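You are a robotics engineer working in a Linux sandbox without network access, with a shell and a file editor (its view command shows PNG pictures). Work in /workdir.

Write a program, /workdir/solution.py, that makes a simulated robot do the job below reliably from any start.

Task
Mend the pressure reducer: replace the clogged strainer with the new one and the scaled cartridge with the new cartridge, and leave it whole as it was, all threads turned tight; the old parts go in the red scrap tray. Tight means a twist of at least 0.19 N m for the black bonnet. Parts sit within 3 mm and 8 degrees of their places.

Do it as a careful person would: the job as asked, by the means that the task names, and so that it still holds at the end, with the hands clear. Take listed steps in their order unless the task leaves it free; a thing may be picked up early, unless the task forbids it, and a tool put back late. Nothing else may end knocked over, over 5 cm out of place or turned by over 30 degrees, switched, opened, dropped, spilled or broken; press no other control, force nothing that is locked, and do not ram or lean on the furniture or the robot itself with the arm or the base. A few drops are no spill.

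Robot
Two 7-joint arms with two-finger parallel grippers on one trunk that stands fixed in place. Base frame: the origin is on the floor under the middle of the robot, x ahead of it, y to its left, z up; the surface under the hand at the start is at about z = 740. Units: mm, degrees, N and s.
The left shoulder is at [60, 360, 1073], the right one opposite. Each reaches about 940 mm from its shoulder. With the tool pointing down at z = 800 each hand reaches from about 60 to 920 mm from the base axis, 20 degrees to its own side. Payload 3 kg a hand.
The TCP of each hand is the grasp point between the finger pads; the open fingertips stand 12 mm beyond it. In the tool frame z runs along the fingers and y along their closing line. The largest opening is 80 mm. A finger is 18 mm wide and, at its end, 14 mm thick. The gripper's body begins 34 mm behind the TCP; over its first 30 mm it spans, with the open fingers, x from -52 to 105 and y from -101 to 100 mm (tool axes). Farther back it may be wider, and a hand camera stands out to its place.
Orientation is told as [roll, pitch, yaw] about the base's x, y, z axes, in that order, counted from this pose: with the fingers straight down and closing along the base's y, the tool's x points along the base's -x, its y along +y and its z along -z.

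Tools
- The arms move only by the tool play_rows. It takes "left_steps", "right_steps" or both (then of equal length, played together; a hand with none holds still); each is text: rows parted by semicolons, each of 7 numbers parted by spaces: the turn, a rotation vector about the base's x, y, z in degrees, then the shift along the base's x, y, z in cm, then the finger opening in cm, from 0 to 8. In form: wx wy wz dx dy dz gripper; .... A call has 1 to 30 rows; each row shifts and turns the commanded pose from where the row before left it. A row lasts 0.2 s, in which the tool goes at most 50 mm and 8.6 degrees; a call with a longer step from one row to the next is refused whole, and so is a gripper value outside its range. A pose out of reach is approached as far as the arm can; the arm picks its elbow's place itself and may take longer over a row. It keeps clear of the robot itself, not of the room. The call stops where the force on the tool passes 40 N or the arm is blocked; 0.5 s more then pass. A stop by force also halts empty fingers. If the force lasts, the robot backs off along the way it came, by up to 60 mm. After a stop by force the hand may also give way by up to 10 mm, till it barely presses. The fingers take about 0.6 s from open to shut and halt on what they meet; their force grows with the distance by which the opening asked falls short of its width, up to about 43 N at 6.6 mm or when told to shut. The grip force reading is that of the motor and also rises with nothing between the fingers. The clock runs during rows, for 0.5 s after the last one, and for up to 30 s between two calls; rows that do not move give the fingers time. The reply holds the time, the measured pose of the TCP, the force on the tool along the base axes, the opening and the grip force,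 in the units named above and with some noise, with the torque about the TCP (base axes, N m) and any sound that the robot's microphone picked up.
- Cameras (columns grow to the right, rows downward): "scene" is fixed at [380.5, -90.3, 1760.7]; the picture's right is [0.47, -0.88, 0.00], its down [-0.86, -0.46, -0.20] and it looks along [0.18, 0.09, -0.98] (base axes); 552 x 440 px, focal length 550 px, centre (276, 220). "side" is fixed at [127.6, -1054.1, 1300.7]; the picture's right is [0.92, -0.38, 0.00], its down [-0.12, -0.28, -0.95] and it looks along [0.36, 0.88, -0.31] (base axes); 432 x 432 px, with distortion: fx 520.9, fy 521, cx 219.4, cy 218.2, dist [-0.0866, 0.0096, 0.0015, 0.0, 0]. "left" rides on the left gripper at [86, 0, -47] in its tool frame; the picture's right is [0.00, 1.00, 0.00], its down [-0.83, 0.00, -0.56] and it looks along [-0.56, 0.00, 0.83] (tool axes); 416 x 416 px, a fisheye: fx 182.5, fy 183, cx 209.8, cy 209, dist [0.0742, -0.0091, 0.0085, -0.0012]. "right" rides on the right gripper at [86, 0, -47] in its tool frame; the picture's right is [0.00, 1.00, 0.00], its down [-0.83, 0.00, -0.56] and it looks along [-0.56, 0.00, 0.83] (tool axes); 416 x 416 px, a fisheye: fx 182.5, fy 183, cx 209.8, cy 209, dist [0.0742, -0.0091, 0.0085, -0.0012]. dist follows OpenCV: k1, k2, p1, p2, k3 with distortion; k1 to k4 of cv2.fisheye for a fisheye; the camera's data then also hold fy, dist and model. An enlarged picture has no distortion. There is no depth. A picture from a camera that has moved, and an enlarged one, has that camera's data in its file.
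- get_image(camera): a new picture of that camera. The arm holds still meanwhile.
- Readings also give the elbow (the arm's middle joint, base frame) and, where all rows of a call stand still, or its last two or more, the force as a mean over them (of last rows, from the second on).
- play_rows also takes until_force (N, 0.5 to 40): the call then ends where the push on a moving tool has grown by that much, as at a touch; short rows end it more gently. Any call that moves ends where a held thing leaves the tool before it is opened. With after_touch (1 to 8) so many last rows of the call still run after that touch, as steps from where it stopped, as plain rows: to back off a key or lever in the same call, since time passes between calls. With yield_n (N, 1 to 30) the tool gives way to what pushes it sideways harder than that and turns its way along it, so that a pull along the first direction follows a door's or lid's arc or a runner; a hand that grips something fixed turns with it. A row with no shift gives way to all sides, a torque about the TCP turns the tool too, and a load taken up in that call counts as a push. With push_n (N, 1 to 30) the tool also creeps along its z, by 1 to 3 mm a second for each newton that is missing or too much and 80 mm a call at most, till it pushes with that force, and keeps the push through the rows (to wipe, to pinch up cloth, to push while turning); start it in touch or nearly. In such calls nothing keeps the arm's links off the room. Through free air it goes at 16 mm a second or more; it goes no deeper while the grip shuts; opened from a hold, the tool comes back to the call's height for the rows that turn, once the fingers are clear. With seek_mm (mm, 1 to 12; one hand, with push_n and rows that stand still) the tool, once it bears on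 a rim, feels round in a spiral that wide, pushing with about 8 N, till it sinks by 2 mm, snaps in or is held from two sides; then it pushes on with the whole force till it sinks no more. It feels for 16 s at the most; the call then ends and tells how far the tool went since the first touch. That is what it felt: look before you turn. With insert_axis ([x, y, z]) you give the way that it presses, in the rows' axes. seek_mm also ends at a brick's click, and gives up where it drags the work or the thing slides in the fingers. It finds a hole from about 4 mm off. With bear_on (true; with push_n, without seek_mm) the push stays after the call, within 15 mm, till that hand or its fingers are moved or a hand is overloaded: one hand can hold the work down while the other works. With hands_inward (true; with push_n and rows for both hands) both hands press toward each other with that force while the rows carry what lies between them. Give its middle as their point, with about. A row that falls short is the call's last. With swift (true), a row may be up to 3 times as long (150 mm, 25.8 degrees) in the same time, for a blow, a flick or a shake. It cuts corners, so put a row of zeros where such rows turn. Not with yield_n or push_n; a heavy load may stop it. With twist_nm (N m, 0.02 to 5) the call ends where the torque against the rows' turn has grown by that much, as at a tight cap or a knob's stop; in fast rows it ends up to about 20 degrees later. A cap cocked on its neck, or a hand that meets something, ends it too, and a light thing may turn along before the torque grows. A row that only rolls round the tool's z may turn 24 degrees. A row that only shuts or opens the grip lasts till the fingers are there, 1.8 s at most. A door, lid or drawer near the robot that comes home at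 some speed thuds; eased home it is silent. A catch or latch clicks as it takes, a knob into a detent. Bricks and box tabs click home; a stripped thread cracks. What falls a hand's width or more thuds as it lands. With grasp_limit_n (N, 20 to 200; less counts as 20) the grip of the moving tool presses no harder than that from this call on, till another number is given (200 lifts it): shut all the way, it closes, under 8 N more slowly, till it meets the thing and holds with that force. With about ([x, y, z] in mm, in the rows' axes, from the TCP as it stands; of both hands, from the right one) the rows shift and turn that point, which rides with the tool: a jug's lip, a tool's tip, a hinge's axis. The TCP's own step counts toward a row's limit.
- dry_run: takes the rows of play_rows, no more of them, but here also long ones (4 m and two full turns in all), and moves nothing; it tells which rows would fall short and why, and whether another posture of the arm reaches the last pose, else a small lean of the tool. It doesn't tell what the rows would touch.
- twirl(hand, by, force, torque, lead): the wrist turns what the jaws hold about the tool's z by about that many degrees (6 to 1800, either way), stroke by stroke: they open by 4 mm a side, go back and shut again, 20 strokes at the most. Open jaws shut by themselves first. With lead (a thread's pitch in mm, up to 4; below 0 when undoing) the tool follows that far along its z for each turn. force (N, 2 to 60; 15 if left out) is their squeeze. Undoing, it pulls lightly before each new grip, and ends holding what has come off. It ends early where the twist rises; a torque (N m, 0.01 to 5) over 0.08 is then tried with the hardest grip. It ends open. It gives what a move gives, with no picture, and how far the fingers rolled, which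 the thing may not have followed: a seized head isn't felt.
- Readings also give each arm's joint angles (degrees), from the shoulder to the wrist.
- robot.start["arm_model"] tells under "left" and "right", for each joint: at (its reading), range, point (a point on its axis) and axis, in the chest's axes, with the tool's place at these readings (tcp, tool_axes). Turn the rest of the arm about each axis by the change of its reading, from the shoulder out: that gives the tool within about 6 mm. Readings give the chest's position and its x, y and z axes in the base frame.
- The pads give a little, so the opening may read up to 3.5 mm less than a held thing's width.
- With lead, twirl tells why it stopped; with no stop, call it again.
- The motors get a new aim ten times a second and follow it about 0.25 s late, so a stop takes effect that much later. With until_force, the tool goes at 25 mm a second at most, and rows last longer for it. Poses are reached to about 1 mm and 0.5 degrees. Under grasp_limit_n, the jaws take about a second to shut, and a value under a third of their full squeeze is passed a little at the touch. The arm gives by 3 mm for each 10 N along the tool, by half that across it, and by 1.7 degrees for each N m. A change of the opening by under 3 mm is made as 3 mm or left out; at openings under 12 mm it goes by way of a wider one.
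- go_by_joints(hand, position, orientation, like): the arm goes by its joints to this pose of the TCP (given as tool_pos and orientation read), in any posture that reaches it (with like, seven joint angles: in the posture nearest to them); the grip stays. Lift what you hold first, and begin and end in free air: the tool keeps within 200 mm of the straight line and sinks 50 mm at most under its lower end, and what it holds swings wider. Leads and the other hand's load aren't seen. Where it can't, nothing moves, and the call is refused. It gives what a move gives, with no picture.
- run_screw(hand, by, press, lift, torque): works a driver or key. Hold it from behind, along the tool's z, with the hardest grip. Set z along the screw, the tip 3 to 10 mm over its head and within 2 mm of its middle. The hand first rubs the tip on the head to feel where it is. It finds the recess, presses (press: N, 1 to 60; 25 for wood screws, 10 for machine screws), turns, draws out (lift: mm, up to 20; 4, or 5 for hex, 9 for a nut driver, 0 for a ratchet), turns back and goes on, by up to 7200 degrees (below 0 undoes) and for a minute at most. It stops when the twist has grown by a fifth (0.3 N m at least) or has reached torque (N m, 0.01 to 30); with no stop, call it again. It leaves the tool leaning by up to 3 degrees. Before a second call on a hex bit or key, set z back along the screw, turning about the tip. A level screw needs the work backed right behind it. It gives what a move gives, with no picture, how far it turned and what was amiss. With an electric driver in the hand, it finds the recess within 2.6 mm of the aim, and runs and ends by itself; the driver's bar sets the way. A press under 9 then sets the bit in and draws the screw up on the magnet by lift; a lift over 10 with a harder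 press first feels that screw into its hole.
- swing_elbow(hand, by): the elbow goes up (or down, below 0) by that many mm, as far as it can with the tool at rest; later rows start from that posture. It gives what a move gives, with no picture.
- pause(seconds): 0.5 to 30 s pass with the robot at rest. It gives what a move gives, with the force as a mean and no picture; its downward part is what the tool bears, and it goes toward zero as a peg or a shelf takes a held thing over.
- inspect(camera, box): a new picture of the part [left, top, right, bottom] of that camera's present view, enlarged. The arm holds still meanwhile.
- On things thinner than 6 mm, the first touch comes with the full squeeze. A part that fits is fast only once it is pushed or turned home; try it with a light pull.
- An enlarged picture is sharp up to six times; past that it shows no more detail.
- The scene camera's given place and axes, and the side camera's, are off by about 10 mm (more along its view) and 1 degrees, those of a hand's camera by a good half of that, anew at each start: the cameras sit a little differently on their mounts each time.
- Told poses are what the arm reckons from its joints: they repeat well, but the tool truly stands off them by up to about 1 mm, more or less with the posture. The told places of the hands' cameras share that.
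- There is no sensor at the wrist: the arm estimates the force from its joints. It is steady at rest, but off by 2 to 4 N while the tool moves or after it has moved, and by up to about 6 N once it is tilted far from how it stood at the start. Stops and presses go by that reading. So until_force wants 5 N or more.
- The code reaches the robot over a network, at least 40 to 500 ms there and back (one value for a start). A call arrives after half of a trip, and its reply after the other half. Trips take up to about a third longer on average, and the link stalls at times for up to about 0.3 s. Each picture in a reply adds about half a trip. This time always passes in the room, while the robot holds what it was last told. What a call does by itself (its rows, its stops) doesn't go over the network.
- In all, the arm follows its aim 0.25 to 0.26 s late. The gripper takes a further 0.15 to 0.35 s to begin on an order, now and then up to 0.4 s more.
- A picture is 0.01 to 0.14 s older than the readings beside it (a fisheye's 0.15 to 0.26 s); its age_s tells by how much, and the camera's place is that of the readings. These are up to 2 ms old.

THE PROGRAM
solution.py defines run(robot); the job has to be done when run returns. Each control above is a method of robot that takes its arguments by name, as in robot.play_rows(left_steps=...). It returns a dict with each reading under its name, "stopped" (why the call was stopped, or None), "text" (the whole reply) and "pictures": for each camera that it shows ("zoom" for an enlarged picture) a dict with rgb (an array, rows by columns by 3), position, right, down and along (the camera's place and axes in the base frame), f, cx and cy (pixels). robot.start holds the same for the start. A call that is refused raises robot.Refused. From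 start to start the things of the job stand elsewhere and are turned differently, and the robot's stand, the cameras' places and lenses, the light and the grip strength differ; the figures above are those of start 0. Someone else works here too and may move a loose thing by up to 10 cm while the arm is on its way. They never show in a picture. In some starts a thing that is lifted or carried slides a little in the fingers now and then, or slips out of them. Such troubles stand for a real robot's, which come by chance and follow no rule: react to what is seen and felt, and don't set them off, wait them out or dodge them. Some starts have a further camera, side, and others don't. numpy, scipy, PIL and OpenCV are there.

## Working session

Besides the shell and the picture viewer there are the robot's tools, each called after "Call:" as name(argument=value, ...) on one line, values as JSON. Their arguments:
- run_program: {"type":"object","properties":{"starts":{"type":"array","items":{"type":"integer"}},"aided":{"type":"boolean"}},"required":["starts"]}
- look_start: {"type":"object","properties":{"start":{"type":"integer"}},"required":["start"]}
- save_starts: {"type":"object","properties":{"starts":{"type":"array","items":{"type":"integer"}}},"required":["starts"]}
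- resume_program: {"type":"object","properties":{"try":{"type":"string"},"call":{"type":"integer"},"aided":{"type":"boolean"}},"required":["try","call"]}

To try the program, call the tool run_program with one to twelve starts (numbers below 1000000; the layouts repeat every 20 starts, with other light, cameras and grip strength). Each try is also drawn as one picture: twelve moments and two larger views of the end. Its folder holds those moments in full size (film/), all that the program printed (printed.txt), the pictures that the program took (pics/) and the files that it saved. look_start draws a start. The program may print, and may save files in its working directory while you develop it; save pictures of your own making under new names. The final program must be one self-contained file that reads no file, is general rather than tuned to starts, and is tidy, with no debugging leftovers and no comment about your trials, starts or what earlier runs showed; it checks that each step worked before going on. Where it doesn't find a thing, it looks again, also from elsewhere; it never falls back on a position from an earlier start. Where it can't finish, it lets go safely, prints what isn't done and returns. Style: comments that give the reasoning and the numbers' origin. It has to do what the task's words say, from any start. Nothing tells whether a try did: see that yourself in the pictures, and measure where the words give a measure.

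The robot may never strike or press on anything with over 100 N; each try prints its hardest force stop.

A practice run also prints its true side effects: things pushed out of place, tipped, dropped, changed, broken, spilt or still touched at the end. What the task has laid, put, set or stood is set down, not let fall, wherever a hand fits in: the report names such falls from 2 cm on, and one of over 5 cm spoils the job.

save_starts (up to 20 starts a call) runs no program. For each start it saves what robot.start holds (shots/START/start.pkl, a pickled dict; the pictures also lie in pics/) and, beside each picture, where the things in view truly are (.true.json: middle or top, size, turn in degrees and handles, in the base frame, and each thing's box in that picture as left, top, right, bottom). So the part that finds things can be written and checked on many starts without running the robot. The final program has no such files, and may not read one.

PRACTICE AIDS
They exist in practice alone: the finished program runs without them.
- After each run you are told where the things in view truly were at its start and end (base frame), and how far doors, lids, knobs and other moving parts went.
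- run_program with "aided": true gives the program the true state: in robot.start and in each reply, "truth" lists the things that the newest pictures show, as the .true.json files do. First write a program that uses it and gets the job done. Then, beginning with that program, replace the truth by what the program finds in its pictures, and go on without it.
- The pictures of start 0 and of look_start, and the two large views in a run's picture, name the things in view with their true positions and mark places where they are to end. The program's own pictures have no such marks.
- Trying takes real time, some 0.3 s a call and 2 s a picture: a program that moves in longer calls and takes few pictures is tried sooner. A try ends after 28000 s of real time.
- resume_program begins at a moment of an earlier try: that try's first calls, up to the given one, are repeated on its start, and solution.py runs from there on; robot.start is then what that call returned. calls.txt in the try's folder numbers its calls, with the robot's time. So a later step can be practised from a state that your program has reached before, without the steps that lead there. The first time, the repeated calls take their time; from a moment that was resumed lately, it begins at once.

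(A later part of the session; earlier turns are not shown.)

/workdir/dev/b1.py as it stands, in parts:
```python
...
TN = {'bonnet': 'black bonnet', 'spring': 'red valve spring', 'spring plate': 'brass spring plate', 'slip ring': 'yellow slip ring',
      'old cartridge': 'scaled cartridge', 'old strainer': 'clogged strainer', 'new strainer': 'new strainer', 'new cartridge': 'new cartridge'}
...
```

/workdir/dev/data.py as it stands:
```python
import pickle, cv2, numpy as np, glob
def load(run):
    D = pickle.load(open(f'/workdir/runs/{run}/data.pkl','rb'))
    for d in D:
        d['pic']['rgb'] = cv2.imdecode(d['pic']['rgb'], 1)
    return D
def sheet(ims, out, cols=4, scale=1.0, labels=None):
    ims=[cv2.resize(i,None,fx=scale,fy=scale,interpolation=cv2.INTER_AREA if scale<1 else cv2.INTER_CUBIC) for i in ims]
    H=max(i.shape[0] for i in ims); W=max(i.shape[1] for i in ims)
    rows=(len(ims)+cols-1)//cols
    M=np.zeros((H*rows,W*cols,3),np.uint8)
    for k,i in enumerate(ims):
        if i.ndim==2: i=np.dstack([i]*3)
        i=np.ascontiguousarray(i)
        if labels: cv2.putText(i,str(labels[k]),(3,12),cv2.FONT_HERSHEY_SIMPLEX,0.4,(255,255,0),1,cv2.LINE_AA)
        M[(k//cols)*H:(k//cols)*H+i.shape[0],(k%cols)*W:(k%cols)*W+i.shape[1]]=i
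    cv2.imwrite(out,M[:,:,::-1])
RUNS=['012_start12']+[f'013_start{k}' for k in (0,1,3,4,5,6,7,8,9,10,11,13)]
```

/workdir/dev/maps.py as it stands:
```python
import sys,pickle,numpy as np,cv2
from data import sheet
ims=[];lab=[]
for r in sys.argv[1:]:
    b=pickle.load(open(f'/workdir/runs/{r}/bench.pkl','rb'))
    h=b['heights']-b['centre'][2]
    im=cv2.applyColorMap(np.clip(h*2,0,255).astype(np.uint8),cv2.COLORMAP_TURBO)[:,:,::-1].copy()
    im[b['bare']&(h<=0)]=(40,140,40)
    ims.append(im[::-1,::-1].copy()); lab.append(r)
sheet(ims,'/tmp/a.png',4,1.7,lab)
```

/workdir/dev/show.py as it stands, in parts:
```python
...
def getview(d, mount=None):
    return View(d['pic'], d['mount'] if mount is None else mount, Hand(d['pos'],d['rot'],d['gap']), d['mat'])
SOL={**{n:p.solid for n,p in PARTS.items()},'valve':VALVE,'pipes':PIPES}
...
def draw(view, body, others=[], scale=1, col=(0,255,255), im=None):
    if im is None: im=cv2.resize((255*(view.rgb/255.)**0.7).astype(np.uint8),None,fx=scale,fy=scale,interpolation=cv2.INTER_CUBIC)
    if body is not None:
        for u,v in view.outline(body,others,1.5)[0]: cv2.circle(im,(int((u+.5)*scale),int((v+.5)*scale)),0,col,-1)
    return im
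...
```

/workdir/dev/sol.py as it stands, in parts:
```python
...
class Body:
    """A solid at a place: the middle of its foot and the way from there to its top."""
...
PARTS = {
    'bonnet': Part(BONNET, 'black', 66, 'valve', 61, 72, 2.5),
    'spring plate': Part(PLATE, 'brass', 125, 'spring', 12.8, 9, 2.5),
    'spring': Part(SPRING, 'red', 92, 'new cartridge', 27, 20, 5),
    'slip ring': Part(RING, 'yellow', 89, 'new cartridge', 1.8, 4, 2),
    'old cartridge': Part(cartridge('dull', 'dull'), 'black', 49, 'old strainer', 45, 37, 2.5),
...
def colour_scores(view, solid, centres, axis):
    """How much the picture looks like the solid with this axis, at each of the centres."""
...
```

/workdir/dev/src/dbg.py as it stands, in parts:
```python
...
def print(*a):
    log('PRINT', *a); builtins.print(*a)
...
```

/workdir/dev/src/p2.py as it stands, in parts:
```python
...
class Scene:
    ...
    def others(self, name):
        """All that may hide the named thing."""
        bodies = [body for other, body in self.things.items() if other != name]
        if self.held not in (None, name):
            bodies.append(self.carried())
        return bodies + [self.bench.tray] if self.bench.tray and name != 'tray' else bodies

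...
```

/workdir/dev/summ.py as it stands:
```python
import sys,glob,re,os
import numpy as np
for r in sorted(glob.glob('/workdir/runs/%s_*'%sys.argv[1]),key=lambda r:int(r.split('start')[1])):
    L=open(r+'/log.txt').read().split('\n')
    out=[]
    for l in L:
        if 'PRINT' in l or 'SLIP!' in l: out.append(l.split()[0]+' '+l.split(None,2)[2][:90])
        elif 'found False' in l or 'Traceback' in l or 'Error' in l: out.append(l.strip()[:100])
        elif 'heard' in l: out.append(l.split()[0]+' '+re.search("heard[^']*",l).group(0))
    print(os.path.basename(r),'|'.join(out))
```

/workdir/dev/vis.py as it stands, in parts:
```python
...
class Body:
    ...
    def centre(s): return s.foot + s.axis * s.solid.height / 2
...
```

Call:
run_program(starts=[0,3,5,7,9,10,16,17], aided=true)

```text
start 0: the program ran to its end; ended at 1017 s after 529 calls; force stops 0; side effects: none; picture: runs/021_start0/film.png
truly, at the start (base frame, mm): new strainer middle [639.0, -149.0, 759.0], turned -178.0 degrees; new cartridge middle [613.0, 1.0, 769.0], turned 73.0 degrees; black bonnet middle [535.0, -35.0, 857.0], turned -90.0 degrees; scrap top [481.0, 180.0, 744.0], turned -75.0 degrees; long cut tube middle [592.0, 260.0, 754.0], turned 0.0 degrees; red scrap tray middle [481.0, 180.0, 754.0], turned -75.0 degrees; long cut tube middle [640.0, 260.0, 754.0], turned 0.0 degrees; long cut tube middle [688.0, 260.0, 754.0], turned 0.0 degrees; bright copper tee middle [447.0, 286.0, 749.0], turned 175.0 degrees; red-handled ball valve middle [504.0, 349.0, 765.0], turned -84.0 degrees; bright end cap middle [452.0, 395.0, 747.0], turned 90.0 degrees; pressure reducer leaflet middle [916.0, -28.0, 873.0], turned -79.0 degrees; blue soldering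 case middle [745.0, -520.0, 759.0], turned -90.0 degrees; bright copper elbow middle [517.0, 456.0, 749.0], turned 155.0 degrees
truly, at the end (base frame, mm): new strainer middle [535.0, -34.0, 803.0], turned -178.0 degrees; new cartridge middle [536.0, -34.0, 818.0], turned 74.0 degrees; black bonnet middle [535.0, -35.0, 857.0], turned 93.0 degrees; clogged strainer middle [459.0, 173.0, 763.0], turned -89.0 degrees; scaled cartridge middle [505.0, 187.0, 773.0], turned -90.0 degrees; scrap top [481.0, 180.0, 744.0], turned -75.0 degrees; red scrap tray middle [481.0, 180.0, 754.0], turned -75.0 degrees; long cut tube middle [592.0, 260.0, 754.0], turned 0.0 degrees; long cut tube middle [640.0, 260.0, 754.0], turned 0.0 degrees; blue-handled ball valve middle [484.0, 562.0, 765.0], turned -98.0 degrees; bright end cap middle [444.0, 450.0, 747.0], turned 90.0 degrees; bright end cap middle [450.0, 505.0, 747.0], turned 90.0 degrees; bright end cap middle [452.0, 395.0, 747.0], turned 90.0 degrees; bright copper tee middle [447.0, 286.0, 749.0], turned 175.0 degrees; long cut tube middle [688.0, 260.0, 754.0], turned 0.0 degrees; red-handled ball valve middle [504.0, 349.0, 765.0], turned -84.0 degrees
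Trouble: the new cartridge may have been moved
Done.

start 3: the program ran to its end; ended at 616 s after 410 calls; force stops 0; side effects: none; picture: runs/021_start3/film.png
truly, at the start (base frame, mm): new strainer middle [568.0, -181.0, 759.0], turned 88.0 degrees; new cartridge middle [695.0, -132.0, 769.0], turned 8.0 degrees; black bonnet middle [535.0, -35.0, 857.0], turned -90.0 degrees; scrap top [487.0, 174.0, 744.0], turned -54.0 degrees; long cut tube middle [592.0, 260.0, 754.0], turned 0.0 degrees; red scrap tray middle [487.0, 174.0, 754.0], turned -54.0 degrees; red-handled ball valve middle [504.0, 349.0, 765.0], turned -84.0 degrees; bright copper tee middle [447.0, 286.0, 749.0], turned 175.0 degrees; long cut tube middle [640.0, 260.0, 754.0], turned 0.0 degrees; long cut tube middle [688.0, 260.0, 754.0], turned 0.0 degrees; bright end cap middle [452.0, 395.0, 747.0], turned 90.0 degrees; bright copper elbow middle [517.0, 456.0, 749.0], turned 155.0 degrees; bright end cap middle [444.0, 450.0, 747.0], turned 90.0 degrees; bright end cap middle [450.0, 505.0, 747.0], turned 90.0 degrees
truly, at the end (base frame, mm): new strainer middle [535.0, -34.0, 803.0], turned 89.0 degrees; new cartridge middle [536.0, -35.0, 818.0], turned 8.0 degrees; yellow slip ring middle [536.0, -35.0, 833.0], turned -88.0 degrees; red valve spring middle [536.0, -35.0, 852.0], turned -134.0 degrees; brass spring plate middle [404.0, 55.0, 751.0], turned 131.0 degrees; black bonnet middle [631.0, -34.0, 791.0], turned -86.0 degrees; clogged strainer middle [466.0, 160.0, 763.0], turned -91.0 degrees; scaled cartridge middle [505.0, 188.0, 773.0], turned -88.0 degrees; scrap top [487.0, 174.0, 744.0], turned -55.0 degrees; blue-handled ball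 valve middle [484.0, 562.0, 765.0], turned -98.0 degrees; bright end cap middle [444.0, 450.0, 747.0], turned 90.0 degrees; bright end cap middle [450.0, 505.0, 747.0], turned 90.0 degrees; bright end cap middle [452.0, 395.0, 747.0], turned 90.0 degrees; bright copper elbow middle [517.0, 456.0, 749.0], turned 155.0 degrees; red-handled ball valve middle [504.0, 349.0, 765.0], turned -84.0 degrees; pressure reducer leaflet middle [854.0, -30.0, 873.0], turned -92.0 degrees
Trouble: the new strainer may have been moved
Trouble: stopped in row 11 (right hand): the held thing left the tool
Stopped: there is no room for the hand at the spring. Not done: fit the spring, fit the spring plate, fit the bonnet, tighten the bonnet, scrap the old cartridge, scrap the old strainer

start 5: the program ran to its end; ended at 992 s after 525 calls; force stops 0; side effects: none; picture: runs/021_start5/film.png
truly, at the start (base frame, mm): new strainer middle [583.0, -110.0, 759.0], turned 55.0 degrees; new cartridge middle [654.0, -17.0, 769.0], turned 164.0 degrees; black bonnet middle [485.0, -35.0, 857.0], turned -90.0 degrees; scrap top [554.0, 120.0, 744.0], turned -108.0 degrees; long cut tube middle [542.0, 260.0, 754.0], turned 0.0 degrees; red scrap tray middle [554.0, 120.0, 754.0], turned -108.0 degrees; long cut tube middle [590.0, 260.0, 754.0], turned 0.0 degrees; long cut tube middle [638.0, 260.0, 754.0], turned 0.0 degrees; red-handled ball valve middle [454.0, 349.0, 765.0], turned -84.0 degrees; bright copper tee middle [397.0, 286.0, 749.0], turned 175.0 degrees
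truly, at the end (base frame, mm): new strainer middle [486.0, -35.0, 803.0], turned 55.0 degrees; new cartridge middle [486.0, -34.0, 818.0], turned 164.0 degrees; black bonnet middle [485.0, -35.0, 857.0], turned 93.0 degrees; clogged strainer middle [531.0, 128.0, 763.0], turned -74.0 degrees; scaled cartridge middle [578.0, 111.0, 773.0], turned -90.0 degrees; scrap top [554.0, 120.0, 744.0], turned -108.0 degrees; red scrap tray middle [554.0, 120.0, 754.0], turned -108.0 degrees; blue-handled ball valve middle [434.0, 562.0, 765.0], turned -98.0 degrees; long cut tube middle [542.0, 260.0, 754.0], turned 0.0 degrees; bright end cap middle [400.0, 505.0, 747.0], turned 90.0 degrees; bright end cap middle [394.0, 450.0, 747.0], turned 90.0 degrees; bright copper elbow middle [467.0, 456.0, 749.0], turned 155.0 degrees; bright end cap middle [402.0, 395.0, 747.0], turned 90.0 degrees; red-handled ball valve middle [454.0, 349.0, 765.0], turned -84.0 degrees; long cut tube middle [590.0, 260.0, 754.0], turned 0.0 degrees; medium cut tube middle [508.0, 622.0, 778.0], turned 90.0 degrees
Done.

start 7: the program ran to its end; ended at 710 s after 449 calls; force stops 0; side effects: none; picture: runs/021_start7/film.png
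truly, at the start (base frame, mm): new strainer middle [438.0, -47.0, 759.0], turned -24.0 degrees; new cartridge middle [447.0, -185.0, 769.0], turned 124.0 degrees; black bonnet middle [535.0, -135.0, 857.0], turned -90.0 degrees; scrap top [691.0, -121.0, 744.0], turned -10.0 degrees; long cut tube middle [592.0, 160.0, 754.0], turned 0.0 degrees; long cut tube middle [640.0, 160.0, 754.0], turned 0.0 degrees; long cut tube middle [688.0, 160.0, 754.0], turned 0.0 degrees; red-handled ball valve middle [504.0, 249.0, 765.0], turned -84.0 degrees; bright copper tee middle [447.0, 186.0, 749.0], turned 175.0 degrees
truly, at the end (base frame, mm): new strainer middle [535.0, -135.0, 803.0], turned -24.0 degrees; new cartridge middle [534.0, -135.0, 818.0], turned 124.0 degrees; black bonnet middle [535.0, -135.0, 857.0], turned 92.0 degrees; clogged strainer middle [688.0, -144.0, 763.0], turned -165.0 degrees; scaled cartridge middle [695.0, -99.0, 773.0], turned -90.0 degrees; scrap top [691.0, -121.0, 744.0], turned -10.0 degrees; red scrap tray middle [691.0, -121.0, 754.0], turned -10.0 degrees; blue-handled ball valve middle [484.0, 462.0, 765.0], turned -98.0 degrees; medium cut tube middle [558.0, 522.0, 778.0], turned 90.0 degrees; bright copper tee middle [457.0, 534.0, 749.0], turned -172.0 degrees; bright end cap middle [450.0, 405.0, 747.0], turned 90.0 degrees; long cut tube middle [592.0, 160.0, 754.0], turned 0.0 degrees; bright end cap middle [444.0, 350.0, 747.0], turned 90.0 degrees; long cut tube middle [640.0, 160.0, 754.0], turned 0.0 degrees; pressure reducer leaflet middle [911.0, -125.0, 873.0], turned -79.0 degrees; short cut tube middle [606.0, 522.0, 768.0], turned 90.0 degrees
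Done.

start 9: the program ran to its end; ended at 820 s after 515 calls; force stops 1, the hardest at 41 N; side effects: none; picture: runs/021_start9/film.png
truly, at the start (base frame, mm): new strainer middle [586.0, 120.0, 759.0], turned -27.0 degrees; new cartridge middle [369.0, -102.0, 769.0], turned 83.0 degrees; black bonnet middle [485.0, 65.0, 857.0], turned -90.0 degrees; scrap top [482.0, 239.0, 744.0], turned -97.0 degrees; long cut tube middle [542.0, 360.0, 754.0], turned 0.0 degrees; long cut tube middle [590.0, 360.0, 754.0], turned 0.0 degrees; long cut tube middle [638.0, 360.0, 754.0], turned 0.0 degrees; red-handled ball valve middle [454.0, 449.0, 765.0], turned -84.0 degrees; red scrap tray middle [482.0, 239.0, 754.0], turned -97.0 degrees; bright copper tee middle [397.0, 386.0, 749.0], turned 175.0 degrees; pressure reducer leaflet middle [759.0, 46.0, 873.0], turned -95.0 degrees
truly, at the end (base frame, mm): new strainer middle [485.0, 65.0, 803.0], turned -26.0 degrees; new cartridge middle [485.0, 66.0, 818.0], turned 83.0 degrees; black bonnet middle [485.0, 65.0, 857.0], turned 93.0 degrees; clogged strainer middle [507.0, 234.0, 763.0], turned -89.0 degrees; scaled cartridge middle [460.0, 242.0, 773.0], turned -90.0 degrees; scrap top [482.0, 239.0, 744.0], turned -97.0 degrees; pressure reducer leaflet middle [759.0, 46.0, 873.0], turned -95.0 degrees; red-handled ball valve middle [454.0, 449.0, 765.0], turned -84.0 degrees; bright end cap middle [402.0, 495.0, 747.0], turned 90.0 degrees; bright end cap middle [394.0, 550.0, 747.0], turned 90.0 degrees; bright copper tee middle [397.0, 386.0, 749.0], turned 175.0 degrees; bright copper elbow middle [467.0, 556.0, 749.0], turned 155.0 degrees; bright end cap middle [400.0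, 605.0, 747.0], turned 90.0 degrees; red scrap tray middle [482.0, 239.0, 754.0], turned -97.0 degrees; blue-handled ball valve middle [434.0, 662.0, 765.0], turned -98.0 degrees; long cut tube middle [542.0, 360.0, 754.0], turned 0.0 degrees
Trouble: stopped in row 6 (right hand): the force on the tool passed its limit at 41 N (the readings are from after the stop)
Done.

start 10: the program ran to its end; ended at 1244 s after 645 calls; force stops 0; side effects: none; picture: runs/021_start10/film.png
truly, at the start (base frame, mm): new strainer middle [660.0, -15.0, 759.0], turned 33.0 degrees; new cartridge middle [672.0, 65.0, 769.0], turned -63.0 degrees; black bonnet middle [535.0, 15.0, 857.0], turned -90.0 degrees; scrap top [469.0, 217.0, 744.0], turned -86.0 degrees; red-handled ball valve middle [504.0, 399.0, 765.0], turned -84.0 degrees; long cut tube middle [592.0, 310.0, 754.0], turned 0.0 degrees; long cut tube middle [640.0, 310.0, 754.0], turned 0.0 degrees; long cut tube middle [688.0, 310.0, 754.0], turned 0.0 degrees; bright copper tee middle [447.0, 336.0, 749.0], turned 175.0 degrees; bright end cap middle [452.0, 445.0, 747.0], turned 90.0 degrees; bright copper elbow middle [517.0, 506.0, 749.0], turned 155.0 degrees; red scrap tray middle [469.0, 217.0, 754.0], turned -86.0 degrees; bright end cap middle [444.0, 500.0, 747.0], turned 90.0 degrees
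truly, at the end (base frame, mm): new strainer middle [535.0, 15.0, 803.0], turned 33.0 degrees; new cartridge middle [535.0, 16.0, 818.0], turned -63.0 degrees; black bonnet middle [535.0, 15.0, 857.0], turned 94.0 degrees; clogged strainer middle [493.0, 218.0, 763.0], turned -121.0 degrees; scaled cartridge middle [446.0, 218.0, 773.0], turned -90.0 degrees; scrap top [469.0, 217.0, 744.0], turned -86.0 degrees; red scrap tray middle [469.0, 217.0, 754.0], turned -86.0 degrees; long cut tube middle [592.0, 310.0, 754.0], turned 0.0 degrees; bright end cap middle [444.0, 500.0, 747.0], turned 90.0 degrees; pressure reducer leaflet middle [870.0, 3.0, 873.0], turned -91.0 degrees; bright end cap middle [452.0, 445.0, 747.0], turned 90.0 degrees; long cut tube middle [640.0, 310.0, 754.0], turned 0.0 degrees; red-handled ball valve middle [504.0, 399.0, 765.0], turned -84.0 degrees; bright end cap middle [450.0, 555.0, 747.0], turned 90.0 degrees; blue-handled ball valve middle [484.0, 612.0, 765.0], turned -98.0 degrees; bright copper tee middle [447.0, 336.0, 749.0], turned 175.0 degrees
Trouble: the new strainer may have been moved
Trouble: the new strainer may have been moved
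Done.

start 16: the program ran to its end; ended at 1000 s after 538 calls; force stops 0; side effects: none; picture: runs/021_start16/film.png
truly, at the start (base frame, mm): new strainer middle [455.0, -261.0, 759.0], turned 88.0 degrees; new cartridge middle [636.0, -231.0, 769.0], turned -148.0 degrees; black bonnet middle [535.0, -135.0, 857.0], turned -90.0 degrees; scrap top [487.0, 54.0, 744.0], turned -62.0 degrees; long cut tube middle [592.0, 160.0, 754.0], turned 0.0 degrees; red-handled ball valve middle [504.0, 249.0, 765.0], turned -84.0 degrees; red scrap tray middle [487.0, 54.0, 754.0], turned -62.0 degrees; bright copper tee middle [447.0, 186.0, 749.0], turned 175.0 degrees; long cut tube middle [640.0, 160.0, 754.0], turned 0.0 degrees; long cut tube middle [688.0, 160.0, 754.0], turned 0.0 degrees; bright end cap middle [452.0, 295.0, 747.0], turned 90.0 degrees; bright copper elbow middle [517.0, 356.0, 749.0], turned 155.0 degrees; bright end cap middle [444.0, 350.0, 747.0], turned 90.0 degrees
truly, at the end (base frame, mm): new strainer middle [535.0, -135.0, 803.0], turned 78.0 degrees; new cartridge middle [534.0, -135.0, 818.0], turned -150.0 degrees; black bonnet middle [535.0, -135.0, 857.0], turned 93.0 degrees; clogged strainer middle [466.0, 42.0, 763.0], turned -90.0 degrees; scaled cartridge middle [510.0, 65.0, 773.0], turned -90.0 degrees; scrap top [487.0, 54.0, 744.0], turned -62.0 degrees; red-handled ball valve middle [504.0, 249.0, 765.0], turned -84.0 degrees; bright end cap middle [452.0, 295.0, 747.0], turned 90.0 degrees; bright copper elbow middle [517.0, 356.0, 749.0], turned 155.0 degrees; bright copper tee middle [447.0, 186.0, 749.0], turned 175.0 degrees; bright end cap middle [444.0, 350.0, 747.0], turned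 90.0 degrees; long cut tube middle [592.0, 160.0, 754.0], turned 0.0 degrees; long cut tube middle [640.0, 160.0, 754.0], turned 0.0 degrees; bright end cap middle [450.0, 405.0, 747.0], turned 90.0 degrees; blue-handled ball valve middle [484.0, 462.0, 765.0], turned -98.0 degrees; long cut tube middle [688.0, 160.0, 754.0], turned 0.0 degrees
Done.

start 17: the program ran to its end; ended at 748 s after 444 calls; force stops 0; side effects: none; picture: runs/021_start17/film.png
truly, at the start (base frame, mm): new strainer middle [472.0, 4.0, 759.0], turned 91.0 degrees; new cartridge middle [718.0, -144.0, 769.0], turned -159.0 degrees; black bonnet middle [535.0, -35.0, 857.0], turned -90.0 degrees; scrap top [475.0, 161.0, 744.0], turned -97.0 degrees; long cut tube middle [592.0, 260.0, 754.0], turned 0.0 degrees; long cut tube middle [640.0, 260.0, 754.0], turned 0.0 degrees; red-handled ball valve middle [504.0, 349.0, 765.0], turned -84.0 degrees; long cut tube middle [688.0, 260.0, 754.0], turned 0.0 degrees; red scrap tray middle [475.0, 161.0, 754.0], turned -97.0 degrees; bright copper tee middle [447.0, 286.0, 749.0], turned 175.0 degrees; bright end cap middle [452.0, 395.0, 747.0], turned 90.0 degrees; bright copper elbow middle [517.0, 456.0, 749.0], turned 155.0 degrees; bright end cap middle [444.0, 450.0, 747.0], turned 90.0 degrees
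truly, at the end (base frame, mm): new strainer middle [535.0, -35.0, 803.0], turned 91.0 degrees; new cartridge middle [535.0, -34.0, 818.0], turned -157.0 degrees; yellow slip ring middle [536.0, -34.0, 833.0], turned -120.0 degrees; red valve spring middle [535.0, -34.0, 852.0], turned -74.0 degrees; brass spring plate middle [535.0, -34.0, 876.0], turned -151.0 degrees; black bonnet middle [702.0, 193.0, 762.0], turned 83.0 degrees; clogged strainer middle [500.0, 157.0, 763.0], turned -90.0 degrees; scaled cartridge middle [453.0, 165.0, 773.0], turned -45.0 degrees; scrap top [475.0, 161.0, 744.0], turned -97.0 degrees; blue-handled ball valve middle [484.0, 562.0, 765.0], turned -98.0 degrees; bright end cap middle [444.0, 450.0, 747.0], turned 90.0 degrees; bright end cap middle [450.0, 505.0, 747.0], turned 90.0 degrees; bright end cap middle [452.0, 395.0, 747.0], turned 90.0 degrees; red-handled ball valve middle [504.0, 349.0, 765.0], turned -84.0 degrees; bright copper elbow middle [517.0, 456.0, 749.0], turned 155.0 degrees; medium cut tube middle [558.0, 622.0, 778.0], turned 90.0 degrees
Trouble: the new cartridge may have been moved
Trouble: stopped in row 9 (right hand): the held thing left the tool
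Stopped: the bonnet is nowhere to be seen. Not done: fit the bonnet, tighten the bonnet, scrap the old cartridge, scrap the old strainer
```

```bash
cd /workdir/runs; python ../dev/summ.py 021; echo; grep -B9 -A22 "left the tool" 021_start3/log.txt | sed -n '1,34p' | cut -c1-200; echo; grep -B10 -A12 "passed its limit" 021_start9/log.txt | head -30| cut -c1-200
```

```text
021_start0 400.1 Trouble: the new cartridge may have been moved|1012.1   found False cpu 90.23|1012.1 Done.
021_start3 229.1 Trouble: the new strainer may have been moved|492.8 heard: thud|492.8 Trouble: stopped in row 11 (right hand): the held thing left the tool|603.5   found False cpu 79.78|603.5 Stopped: there is no room for the hand at the spring. Not done: fit the spring, fit the sp
021_start5 987.4   found False cpu 111.15|987.4 Done.
021_start7 705.5 Done.
021_start9 634.5 Trouble: stopped in row 6 (right hand): the force on the tool passed its limit at 41 N (th|815.5   found False cpu 91.56|815.5 Done.
021_start10 276.6 Trouble: the new strainer may have been moved|343.8 Trouble: the new strainer may have been moved|1239.2   found False cpu 127.32|1239.2 Done.
021_start16 995.0   found False cpu 109.31|995.0 Done.
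021_start17 400.4 Trouble: the new cartridge may have been moved|566.5 Trouble: stopped in row 9 (right hand): the held thing left the tool|732.1   found False cpu 105.19|732.1 Stopped: the bonnet is nowhere to be seen. Not done: fit the bonnet, tighten the bonnet, s

 474.6     fit #98 spring sc 0.56 foot [535.8 -32.2 830.6] tilt 0.3 shift [-0.1  0.7 -0.3] err [-0.2  2.9 -4.3] 0
 474.6   short by -1.66
 474.6   release spring [535.4 -37.6 874.9] [-0.1  0.1 79.9] 23.2
 478.3     fit #99 spring sc 0.68 foot [536.1 -33.8 831.6] tilt 2.3 shift [-0.2 -2.1  0.9] err [-0.4  0.7 -1.3] 0
 478.3 PICK SPRING PLATE [535.5 -37.8 920.4] [-0.1  0.1 79.9] 36.3
 478.3     chose [535.5 109.8 767.6] [  0   0 125] cost 3.8 clear 20
 484.5     fit #101 spring plate sc 0.62 foot [535.4 109.8 741.4] tilt 0.4 shift [ 0.  -0.1  0.1] err [ 0.4 -0.3  1.4] 0
 490.2   fit spring plate [535.5 109.7 768.1] [ -0.1   0.1 125. ] 12.7
 490.2     chose [534.8 -34.5 892.1] [  0.   0. 125.] cost 1.25 clear 20
 492.8      >> [535.8, 110.1, 883.5] [-0.1, 0.1, 125.0] 6.4 [-1.4, 0.2, -0.1] ['heard: thud', 'stopped in row 11 (right hand): the held thing left the tool; the commanded pose is now the measured one'
 492.8 PRINT Trouble: stopped in row 11 (right hand): the held thing left the tool
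 492.8 RECOVER SPRING PLATE [535.8 110.1 883.5] [ -0.1   0.1 125. ] 6.4
 498.1 FIND SPRING PLATE [535.9 109.4 913.3] [ -0.1   0.1 125. ] 26.5
 498.1     idn #103 spring plate sc 0.11 foot [545.2 120.2 859.3] tilt 33.5 hd -84 shift [10.3  4.   1. ] err [141.9  59.1 117.4] 0
 498.1     idn #104 spring plate sc 0.7 foot [405.   55.5 741.1] tilt 0.4 shift [-1.6 -2.1  0.8] err [1.  0.5 1.1] 0
 508.8     idn #105 spring plate sc 0.64 foot [404.   55.7 740.5] tilt 0.3 shift [-1.1  0.2 -0.6] err [-0.1  0.7  0.5] 0
 508.8   found True cpu 9.53
 508.8 FIND SPRING [404.7  55.5 870.1] [ 0.1 -0.3 -0.1] 26.5
 508.8     idn #107 spring sc 0.56 foot [492.5 207.2 773.6] tilt 117.7 hd 56 shift [15.3  7.7  1.3] err [-34.1 256.3 -87.3] 0
 515.9     idn #108 spring sc 0.5 foot [515.8 230.2 778.3] tilt 121.3 hd -144 shift [ 0.6 -0.5  3.7] err [-33.4 255.8 -83.6] 0
 515.9   found True cpu 2.93
 515.9 FIND NEW CARTRIDGE [501.8 220.7 870.4] [-0.1 -0.1  0. ] 26.5
 515.9     idn #110 new cartridge sc 0.15 foot [537.6 -36.3 787.9] tilt 2.1 shift [ 1.6 -4.3 -0.3] err [ 1.4 -2.3 -0.6] 0
 515.9     idn #111 new cartridge sc 0.04 foot [497.4  62.  747.9] tilt 50.1 hd 5 shift [-10.7  -1.7  -3. ] err [-16.   98.9 -51.2] 0
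 515.9     idn #112 new cartridge sc 0.03 foot [526.9  60.4 746.3] tilt 2.7 shift [15.8  5.5  8. ] err [ -9.5  94.1 -42.2] 0
 515.9     idn #113 new cartridge sc 0.0 foot [ 590.  -115.1  753. ] tilt 80.0 hd 122 shift [0. 0. 0.] err [ 38.7 -55.4 -59.9] 0
 515.9     idn #114 new cartridge sc 0.02 foot [527.9  58.8 745.5] tilt 2.9 shift [  7.8 -14.6  13.2] err [ -9.6  94.  -43. ] 0
 515.9     idn #115 new cartridge sc 0.0 foot [ 600.2 -136.   752.3] tilt 80.0 hd 122 shift [-1.7 -0.9 -0.7] err [ 48.9 -76.3 -60.5] 0
 532.6     idn #117 new cartridge sc 0.02 foot [541.1  24.8 803. ] tilt 51.5 hd -117 shift [ 7.8  6.7 -1.4] err [-5.5 39.2  3.4] 0
 532.6     idn #118 new cartridge sc 0.05 foot [ 734.5 -375.4  775.2] tilt 116.9 hd -68 shift [13.9 10.7  0. ] err [ 208.5 -364.7  -56.2] 0
 532.6     idn #119 new cartridge sc 0.11 foot [ 635.5 -427.2  770. ] tilt 108.0 hd -32 shift [16.7 -7.5 -0.9] err [ 123.3 -406.9  -57.1] 0
 532.6     idn #120 new cartridge sc 0.03 foot [ 697.5 -375.8  774.8] tilt 117.7 hd -75 shift [-6.3  9.4 -0.7] err [ 168.4 -366.1  -56.9] 0
 532.6     idn #121 new cartridge sc 0.17 foot [ 649.2 -387.7  783.2] tilt 124.3 hd -51 shift [ 1.7 -0.3  4.8] err [ 128.4 -371.7  -51.4] 0

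 609.7 FIND OLD CARTRIDGE [484.5  65.4 932.8] [ 0.   0.  48.2] 61.3
 609.7     idn #104 old cartridge sc 0.6 foot [459.7 241.6 744.6] tilt 0.3 shift [ 0.3 -0.6 -0. ] err [-0.4 -0.5  1.1] 0
 619.7     idn #105 old cartridge sc 0.63 foot [459.3 241.8 744.8] tilt 0.2 shift [-0.4  0.4  0.2] err [-0.8 -0.2  1.3] 0
 619.7   found True cpu 6.35
 619.7 FIND OLD STRAINER [459.9 241.6 870.7] [0.2 0.  0.2] 61.3
 619.7     idn #107 old strainer sc 0.65 foot [506.5 234.1 744.3] tilt 0.2 shift [ 0.3 -0.2  0.1] err [-0.5  0.1  0.8] 0
 626.4     idn #108 old strainer sc 0.63 foot [507.4 233.8 744.2] tilt 0.5 shift [ 0.8 -0.2 -0.1] err [ 0.2 -0.1  0.7] 0
 626.4   found True cpu 4.55
 626.4 FIND BONNET [506.6 234.1 870.3] [0.2 0.1 0.2] 61.3
 626.4     idn #110 bonnet sc 0.62 foot [484.2  65.1 806.8] tilt 0.6 shift [ 0.2 -0.4  0.2] err [-0.3 -0.1  0.8] 0
 634.5      >> [490.1, 110.1, 918.4] [2.0, -0.9, 0.8] 55.4 [-0.6, 4.7, 0.0] ['stopped in row 6 (right hand): the force on the tool passed its limit at 41 N (the readings are from after the']
 634.5 PRINT Trouble: stopped in row 6 (right hand): the force on the tool passed its limit at 41 N (the readings are from after the stop)
 634.5 RECOVER NONE [490.1 110.1 918.4] [ 2.  -0.9  0.8] 55.4
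 639.8 FIND BONNET [490.4 110.2 947.8] [ 1.8 -0.7  0.9] 75.9
 639.8     idn #112 bonnet sc 0.64 foot [484.8  64.9 806.5] tilt 0.4 shift [-0.1 -0.1 -0. ] err [-0.5  0.2  0.5] 0
 645.2     idn #113 bonnet sc 0.64 foot [484.9  64.7 806. ] tilt 0.3 shift [ 0.1 -0.3 -0.5] err [-0.3 -0.1  0. ] 0
 645.2   found True cpu 6.76
 645.2 FIND SPRING PLATE [484.7  65.1 927. ] [-0.4  0.  -0.1] 75.9
 645.2     idn #115 spring plate sc 0.25 foot [468.4  93.6 793.5] tilt 20.1 hd 2 shift [-0.4  0.4 -0.3] err [-11.8  27.7 -72.2] 0
 645.2     idn #116 spring plate sc 0.2 foot [473.2  39.3 798.6] tilt 19.8 hd -122 shift [-1.3 14.9  1.2] err [-12.8 -29.8 -67.1] 0
 645.2     idn #117 spring plate sc 0.24 foot [477.   95.3 795.5] tilt 33.6 hd -162 shift [ -1.3 -15.9  -4.9] err [-12.7  27.4 -71.4] 0
 660.3     idn #118 spring plate sc 0.21 foot [475.7  94.  795.1] tilt 36.8 hd 145 shift [-1.9  4.   0.1] err [-13.7  31.7 -72.1] 0
 667.5     idn #119 spring plate sc 0.0 foot [468.4  93.6 793.5] tilt 20.1 hd 2 shift [0. 0. 0.] err [-11.8  27.7 -72.2] 0
 672.6     idn #120 spring plate sc 0.29 foot [485.4  76.2 809.1] tilt 108.1 hd 88 shift [13.5 -7.1  1.9] err [  1.7  20.6 -70.3] 0
```

```bash
cd /workdir/runs; grep -B6 -A40 "PRINT.*left the tool" 021_start17/log.txt | cut -c1-170 | head -48; cd ../dev; python maps.py 021_start17 021_start3
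```

```text
 551.2 PICK BONNET [533.9 -32.6 935.4] [  0.2   0.  109.8] 37.0
 551.2     chose [630.6 -34.5 812.8] [ 0  0 50] cost 1.74 clear 20
 556.9     fit #105 bonnet sc 0.64 foot [630.2 -34.5 739.8] tilt 0.3 shift [-0.6 -0.1  0.1] err [-1.1  0.4 -0.2] 0
 564.0   fit bonnet [630.1 -35.  813.4] [ 0.1  0.  49.9] 36.2
 564.0     chose [534.5 -35.  886.6] [ 0.  0. 50.] cost 0.5 clear 20
 566.5      >> [630.2, -35.0, 912.6] [0.1, -0.1, 49.9] 28.1 [-0.8, -2.5, -0.4] ['stopped in row 9 (right hand): the held thing left the tool; the commanded pose is now th
 566.5 PRINT Trouble: stopped in row 9 (right hand): the held thing left the tool
 566.5 RECOVER BONNET [630.2 -35.  912.6] [ 0.1 -0.1 49.9] 28.1
 572.1 FIND BONNET [630.1 -34.9 942.4] [ 0.1  0.  49.9] 48.0
 576.4     idn #108 bonnet sc 0.23 foot [668.4 166.5 786.5] tilt 107.0 hd 13 shift [ 5.2 16.3 -1.1] err [ 13.9 -15.3   9.6] 97
 582.9     idn #110 bonnet sc 0.26 foot [667.6 183.  786.5] tilt 108.0 hd -2 shift [ 5.4 11.6 -2. ] err [ 14.  -11.9   8.7] 97
 582.9     idn #111 bonnet sc 0.25 foot [669.7 185.6 782.4] tilt 106.3 hd -1 shift [-12.   -1.   -4.6] err [16.6 -8.6  6. ] 97
 582.9      dry right hand would fall short: row 3, 4, 5 (row 3: the arm is stretched; short by 60.0 mm and 0.0 degrees; no clear posture reaches the last pose from here)
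 582.9      dry right hand would fall short: row 4, 5, 6 (row 4: the arm is stretched; short by 60.0 mm and 21.0 degrees; no clear posture reaches the last pose from here
 582.9      dry right hand would fall short: row 6, 7, 8, 9 (row 6: the arm is stretched; short by 22.0 mm and 15.0 degrees; no clear posture reaches the last pose from h
 592.7     idn #113 bonnet sc 0.19 foot [681.3 197.2 756.9] tilt 49.9 hd -163 shift [ 1.3 16.4 -1.3] err [-58.1  -7.1  27.7] 97
 592.7     idn #114 bonnet sc 0.58 foot [753.3 189.2 768. ] tilt 97.4 hd 176 shift [ 12.2  11.2 -11.5] err [ 0.8 -0.3 -0.6] 97
 592.7      dry right hand would fall short: row 4, 5, 6 (row 4: the arm is stretched; short by 49.0 mm and 0.0 degrees; no clear posture reaches the last pose from here)
 592.7      dry right hand would fall short: row 4, 5, 6 (row 4: the arm is stretched; short by 49.0 mm and 14.0 degrees; no clear posture reaches the last pose from here
 592.7      dry right hand would fall short: row 6, 7, 8 (row 6: the arm is stretched; short by 50.0 mm and 29.0 degrees; no clear posture reaches the last pose from here
 604.7     idn #116 bonnet sc 0.3 foot [379.6  42.7 801.5] tilt 123.8 hd 106 shift [-14.7 -18.    0.5] err [-334.  -109.6   11.2] 97
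 604.7     idn #117 bonnet sc 0.2 foot [669.4 193.9 782.1] tilt 105.9 hd -21 shift [ 20.5   6.5 -22.9] err [ 13.1 -17.    6.1] 97
 604.7     idn #118 bonnet sc 0.25 foot [377.6  19.3 796.7] tilt 118.7 hd 103 shift [-15.1 -10.6  -0.5] err [-334.5 -130.2   10.2] 97
 604.7     idn #119 bonnet sc 0.27 foot [354.5  91.1 801.5] tilt 120.8 hd -76 shift [-17.6  11.1   2.7] err [-337.  -144.4   13.4] 97
 620.7     idn #120 bonnet sc 0.12 foot [318.9  52.7 767.8] tilt 94.2 hd 30 shift [-5.2 -5.1 -9.1] err [-339.2 -114.6    2.1] 97
 627.2     idn #121 bonnet sc 0.0 foot [353.1  37.  761. ] tilt 92.6 hd 84 shift [ -9.5   4.3 -14.5] err [-343.5 -105.3   -3.3] 97
 636.7     idn #122 bonnet sc 0.19 foot [377.8  47.  801.8] tilt 123.7 hd 105 shift [-1.3  4.5  0.4] err [-335.4 -105.1   11.5] 97
 645.7     idn #123 bonnet sc 0.09 foot [318.3  29.  782.6] tilt 107.0 hd 51 shift [-15.8  18.1  -7.7] err [-352.8 -126.3    5.7] 97
 652.6     idn #124 bonnet sc 0.0 foot [411.3  40.5 767.5] tilt 93.5 hd -175 shift [ -4.5 -12.4 -11. ] err [-341.4 -156.8    2.5] 97
 662.6     idn #125 bonnet sc 0.27 foot [362.   52.8 840.9] tilt 177.7 hd 176 shift [-5.1  4.4 14.5] err [-342.1 -140.    27.9] 97
 672.2     idn #127 bonnet sc 0.04 foot [534.8 -41.8 806.9] tilt 1.2 shift [ 0.1 -8.4 -3.1] err [-167.2 -235.9   95.9] 97
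 672.2     idn #128 bonnet sc 0.35 foot [746.8 166.6 784.7] tilt 107.8 hd 161 shift [18.1 12.6 -3.5] err [ -1.3 -11.    7.1] 97
 672.2     idn #129 bonnet sc 0.25 foot [666.9 157.5 787.1] tilt 108.8 hd 15 shift [ 6.9 16.4 -2.1] err [ 11.6 -23.1   8.6] 97
 672.2     idn #130 bonnet sc 0.28 foot [ 372.7 -209.6  767.2] tilt 93.3 hd 91 shift [-10.9  15.8  -8.4] err [-330.3 -351.7    2.2] 97
 672.2      dry right hand would fall short: row 4, 5, 6 (row 4: the arm is stretched; short by 45.0 mm and 0.0 degrees; no clear posture reaches the last pose from here;
 672.2      dry right hand would fall short: row 4, 5, 6 (row 4: the arm is stretched; short by 45.0 mm and 10.0 degrees; no clear posture reaches the last pose from here
 672.2      dry right hand would fall short: row 6, 7, 8 (row 6: the arm is stretched; short by 45.0 mm and 20.0 degrees; no clear posture reaches the last pose from here
 692.7     idn #131 bonnet sc 0.19 foot [ 318.1 -153.1  765.1] tilt 67.0 hd 0 shift [-6.7  5.6 20.8] err [-336.9 -346.1   23. ] 97
 700.8     idn #132 bonnet sc 0.16 foot [ 316.4 -212.5  767.1] tilt 91.4 hd 46 shift [-20.1 -16.9   1.6] err [-350.4 -368.7    3.8] 97
 707.9     idn #133 bonnet sc 0.18 foot [ 377.3 -103.8  779.9] tilt 106.9 hd -97 shift [-0.3  6.5  0.9] err [-330.6 -345.2    3.1] 97
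 707.9      dry right hand would fall short: row 7, 8, 9 (row 7: the arm is stretched; short by 37.0 mm and 14.0 degrees; no clear posture reaches the last pose from here
 707.9      dry right hand would fall short: row 5, 6, 7 (row 5: the arm is stretched; short by 37.0 mm and 7.0 degrees; no clear posture reaches the last pose from here;
 707.9      dry right hand would fall short: row 5, 6, 7 (row 5: the arm is stretched; short by 37.0 mm and 0.0 degrees; no clear posture reaches the last pose from here;
 717.8     idn #135 bonnet sc 0.09 foot [647.1 -32.6 943.8] tilt 179.6 hd -137 shift [17.1  1.7  2.7] err [ -55.1 -225.9  130.8] 97
 717.8     idn #136 bonnet sc 0.5 foot [753.1 184.1 770.7] tilt 98.8 hd 174 shift [ 16.3  -0.4 -28. ] err [ 0.9 -4.   1. ] 97
 717.8     idn #137 bonnet sc 0.35 foot [721.2 135.4 800.3] tilt 122.6 hd 120 shift [-18.7 -12.7   9.1] err [ -2.1 -20.2  10.8] 97
 717.8      dry right hand would fall short: row 5, 6, 7 (row 5: the arm is stretched; short by 43.0 mm and 0.0 degrees; no clear posture reaches the last pose from here;
```

View /tmp/a.png

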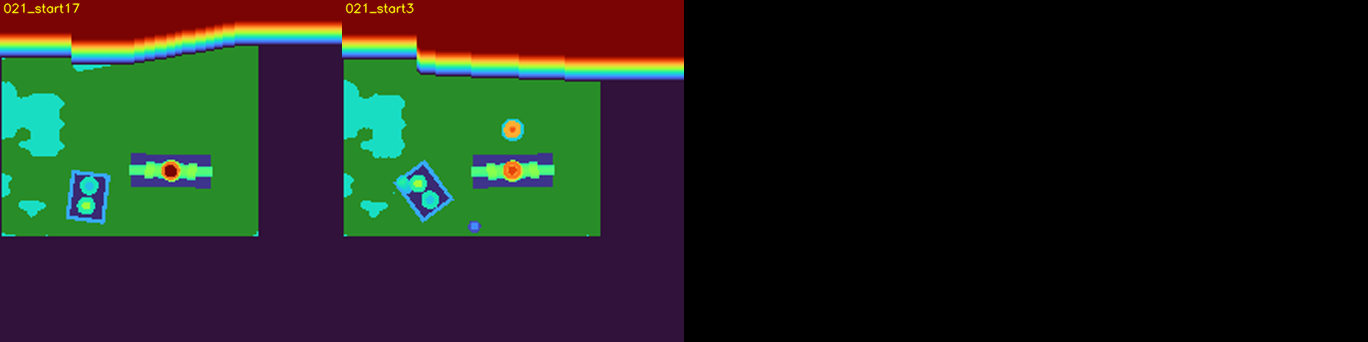

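```bash
cd /workdir/dev; export OMP_NUM_THREADS=1 OPENBLAS_NUM_THREADS=1
cat > c2.py <<'E'
from b1 import *
import sys
T=[];Fa=[]
for r in sorted(glob.glob('/workdir/runs/%s_*'%sys.argv[1])):
    r=os.path.basename(r)
    for k,d in enumerate(load(r)):
        if d['tag'].startswith('find ') and d['fits']:
            n,gf,ga,f,a,sc=d['fits'][-1]; b=Body(SOL[n],f,a); t=d['truth'].get(TN[n])
            if sc<0.25 or not t: continue
            v=getview(d); cs=colour_scores(v,b.solid,b.centre[None],b.axis)[0]
            (T if np.linalg.norm(b.centre-t['centre'])<6 else Fa).append((n,round(float(sc),2),round(float(cs),2),r[4:]+'#%d'%k,b.centre.round().tolist(),round(b.tilt)))
for n in PARTS:
    t=[x for x in T if x[0]==n]; f=sorted([x for x in Fa if x[0]==n],key=lambda x:-x[1]*min(1,x[2]/0.6))
    print(n,len(t),'true sc',min([x[1] for x in t],default=0),'col',min([x[2] for x in t],default=0),'false',len(f))
    for x in f[:4]: print('    ',*x[1:])
E
python c2.py 021
```

```text
bonnet 20 true sc 0.5 col 0.0 false 14
     0.54 0.56 start0#119 [542.0, -45.0, 853.0] 3
     0.47 0.69 start17#141 [699.0, 188.0, 765.0] 96
     0.46 0.62 start0#120 [602.0, -112.0, 770.0] 109
     0.51 0.54 start0#118 [557.0, -68.0, 840.0] 20
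spring plate 4 true sc 0.51 col 0.56 false 61
     0.53 0.72 start5#113 [674.0, -28.0, 752.0] 105
     0.53 0.7 start7#114 [671.0, -132.0, 793.0] 121
     0.52 0.77 start0#126 [704.0, -15.0, 752.0] 121
     0.45 0.75 start10#36 [712.0, 179.0, 752.0] 66
spring 0 true sc 0 col 0 false 2
     0.56 0.58 start3#107 [502.0, 221.0, 765.0] 118
     0.5 0.53 start3#108 [503.0, 221.0, 768.0] 121
slip ring 0 true sc 0 col 0 false 0
old cartridge 14 true sc 0.58 col 0.41 false 0
old strainer 12 true sc 0.61 col 0.78 false 0
new strainer 24 true sc 0.47 col 0.29 false 2
     0.32 0.75 start3#44 [736.0, -175.0, 764.0] 39
     0.29 0.91 start3#43 [787.0, 324.0, 762.0] 34
new cartridge 20 true sc 0.61 col 0.52 false 0
```

```bash
cd /workdir/dev; export OMP_NUM_THREADS=1 OPENBLAS_NUM_THREADS=1
cat > sh2.py <<'E'
from b1 import *
import sys
ims=[];lab=[];C={}
for a in sys.argv[1:]:
    r,k=a.split('#'); 
    if r not in C: C[r]=load(r)
    d=C[r][int(k)]; v=getview(d); im=draw(v,None)
    for n,gf,ga,f,ax,sc in d['fits'][-1:]: draw(v,Body(SOL[n],f,ax),others(d,n),im=im)
    ims.append(im); lab.append(a[4:]+' '+d['tag'][:22]+' %s'%[round(float(f[-1]),2) for f in d['fits'][-1:]])
sheet(ims,'/tmp/a.png',min(5,len(ims)),0.75,lab)
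E
python sh2.py 021_start0#119 021_start0#120 021_start0#118 021_start5#113 021_start7#114 021_start0#126 021_start10#36 021_start3#107 021_start3#108 021_start17#141; grep -h "idn #11[3-9] \|idn #12[0-9] " ../runs/021_start0/log.txt | cut -c1-160 | head -8;  grep -h "#36 " ../runs/021_start10/log.txt | cut -c1-160
```

```text
 788.0     idn #114 old strainer sc 0.63 foot [459.2 173.9 744.1] tilt 0.2 shift [-0.3  0.2  0.1] err [0.1 0.8 0.6] 0
 795.6     idn #115 old strainer sc 0.61 foot [459.5 173.8 744.2] tilt 0.5 shift [0.2 0.  0.1] err [0.4 0.8 0.7] 0
 795.6     idn #117 bonnet sc 0.54 foot [536.3 -38.  806.1] tilt 1.5 shift [ 1.  -2.5 -0.2] err [ 1.2 -1.7  0.1] 0
 795.6     idn #118 bonnet sc 0.51 foot [565.5 -82.5 792. ] tilt 19.7 hd 120 shift [ 5.6 -9.2  5.6] err [ 22.  -32.6 -17. ] 0
 795.6     idn #119 bonnet sc 0.54 foot [540.4 -42.6 801.7] tilt 3.1 shift [-5.5  9.5 18.3] err [ 6.9 -9.9 -4.3] 0
 795.6     idn #120 bonnet sc 0.46 foot [ 637.8 -144.   785.9] tilt 108.5 hd 138 shift [-17.5  10.7   5.7] err [ 66.8 -76.7 -87.3] 0
 815.4     idn #121 bonnet sc 0.57 foot [535.3 -34.2 806.3] tilt 0.4 shift [-6.8 10.9  4.6] err [0.1 1.  0.3] 0
 815.4     idn #123 spring plate sc 0.24 foot [525.  -63.2 793.5] tilt 3.9 shift [ 1.8 -1.5  0.6] err [-10.8 -30.9 -71.5] 0
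 230.1     idn #36 spring plate sc 0.45 foot [705.7 171.3 747.6] tilt 66.1 hd 54 shift [1.1 0.  0.9] err [ 177.6  163.5 -124. ] 0
```

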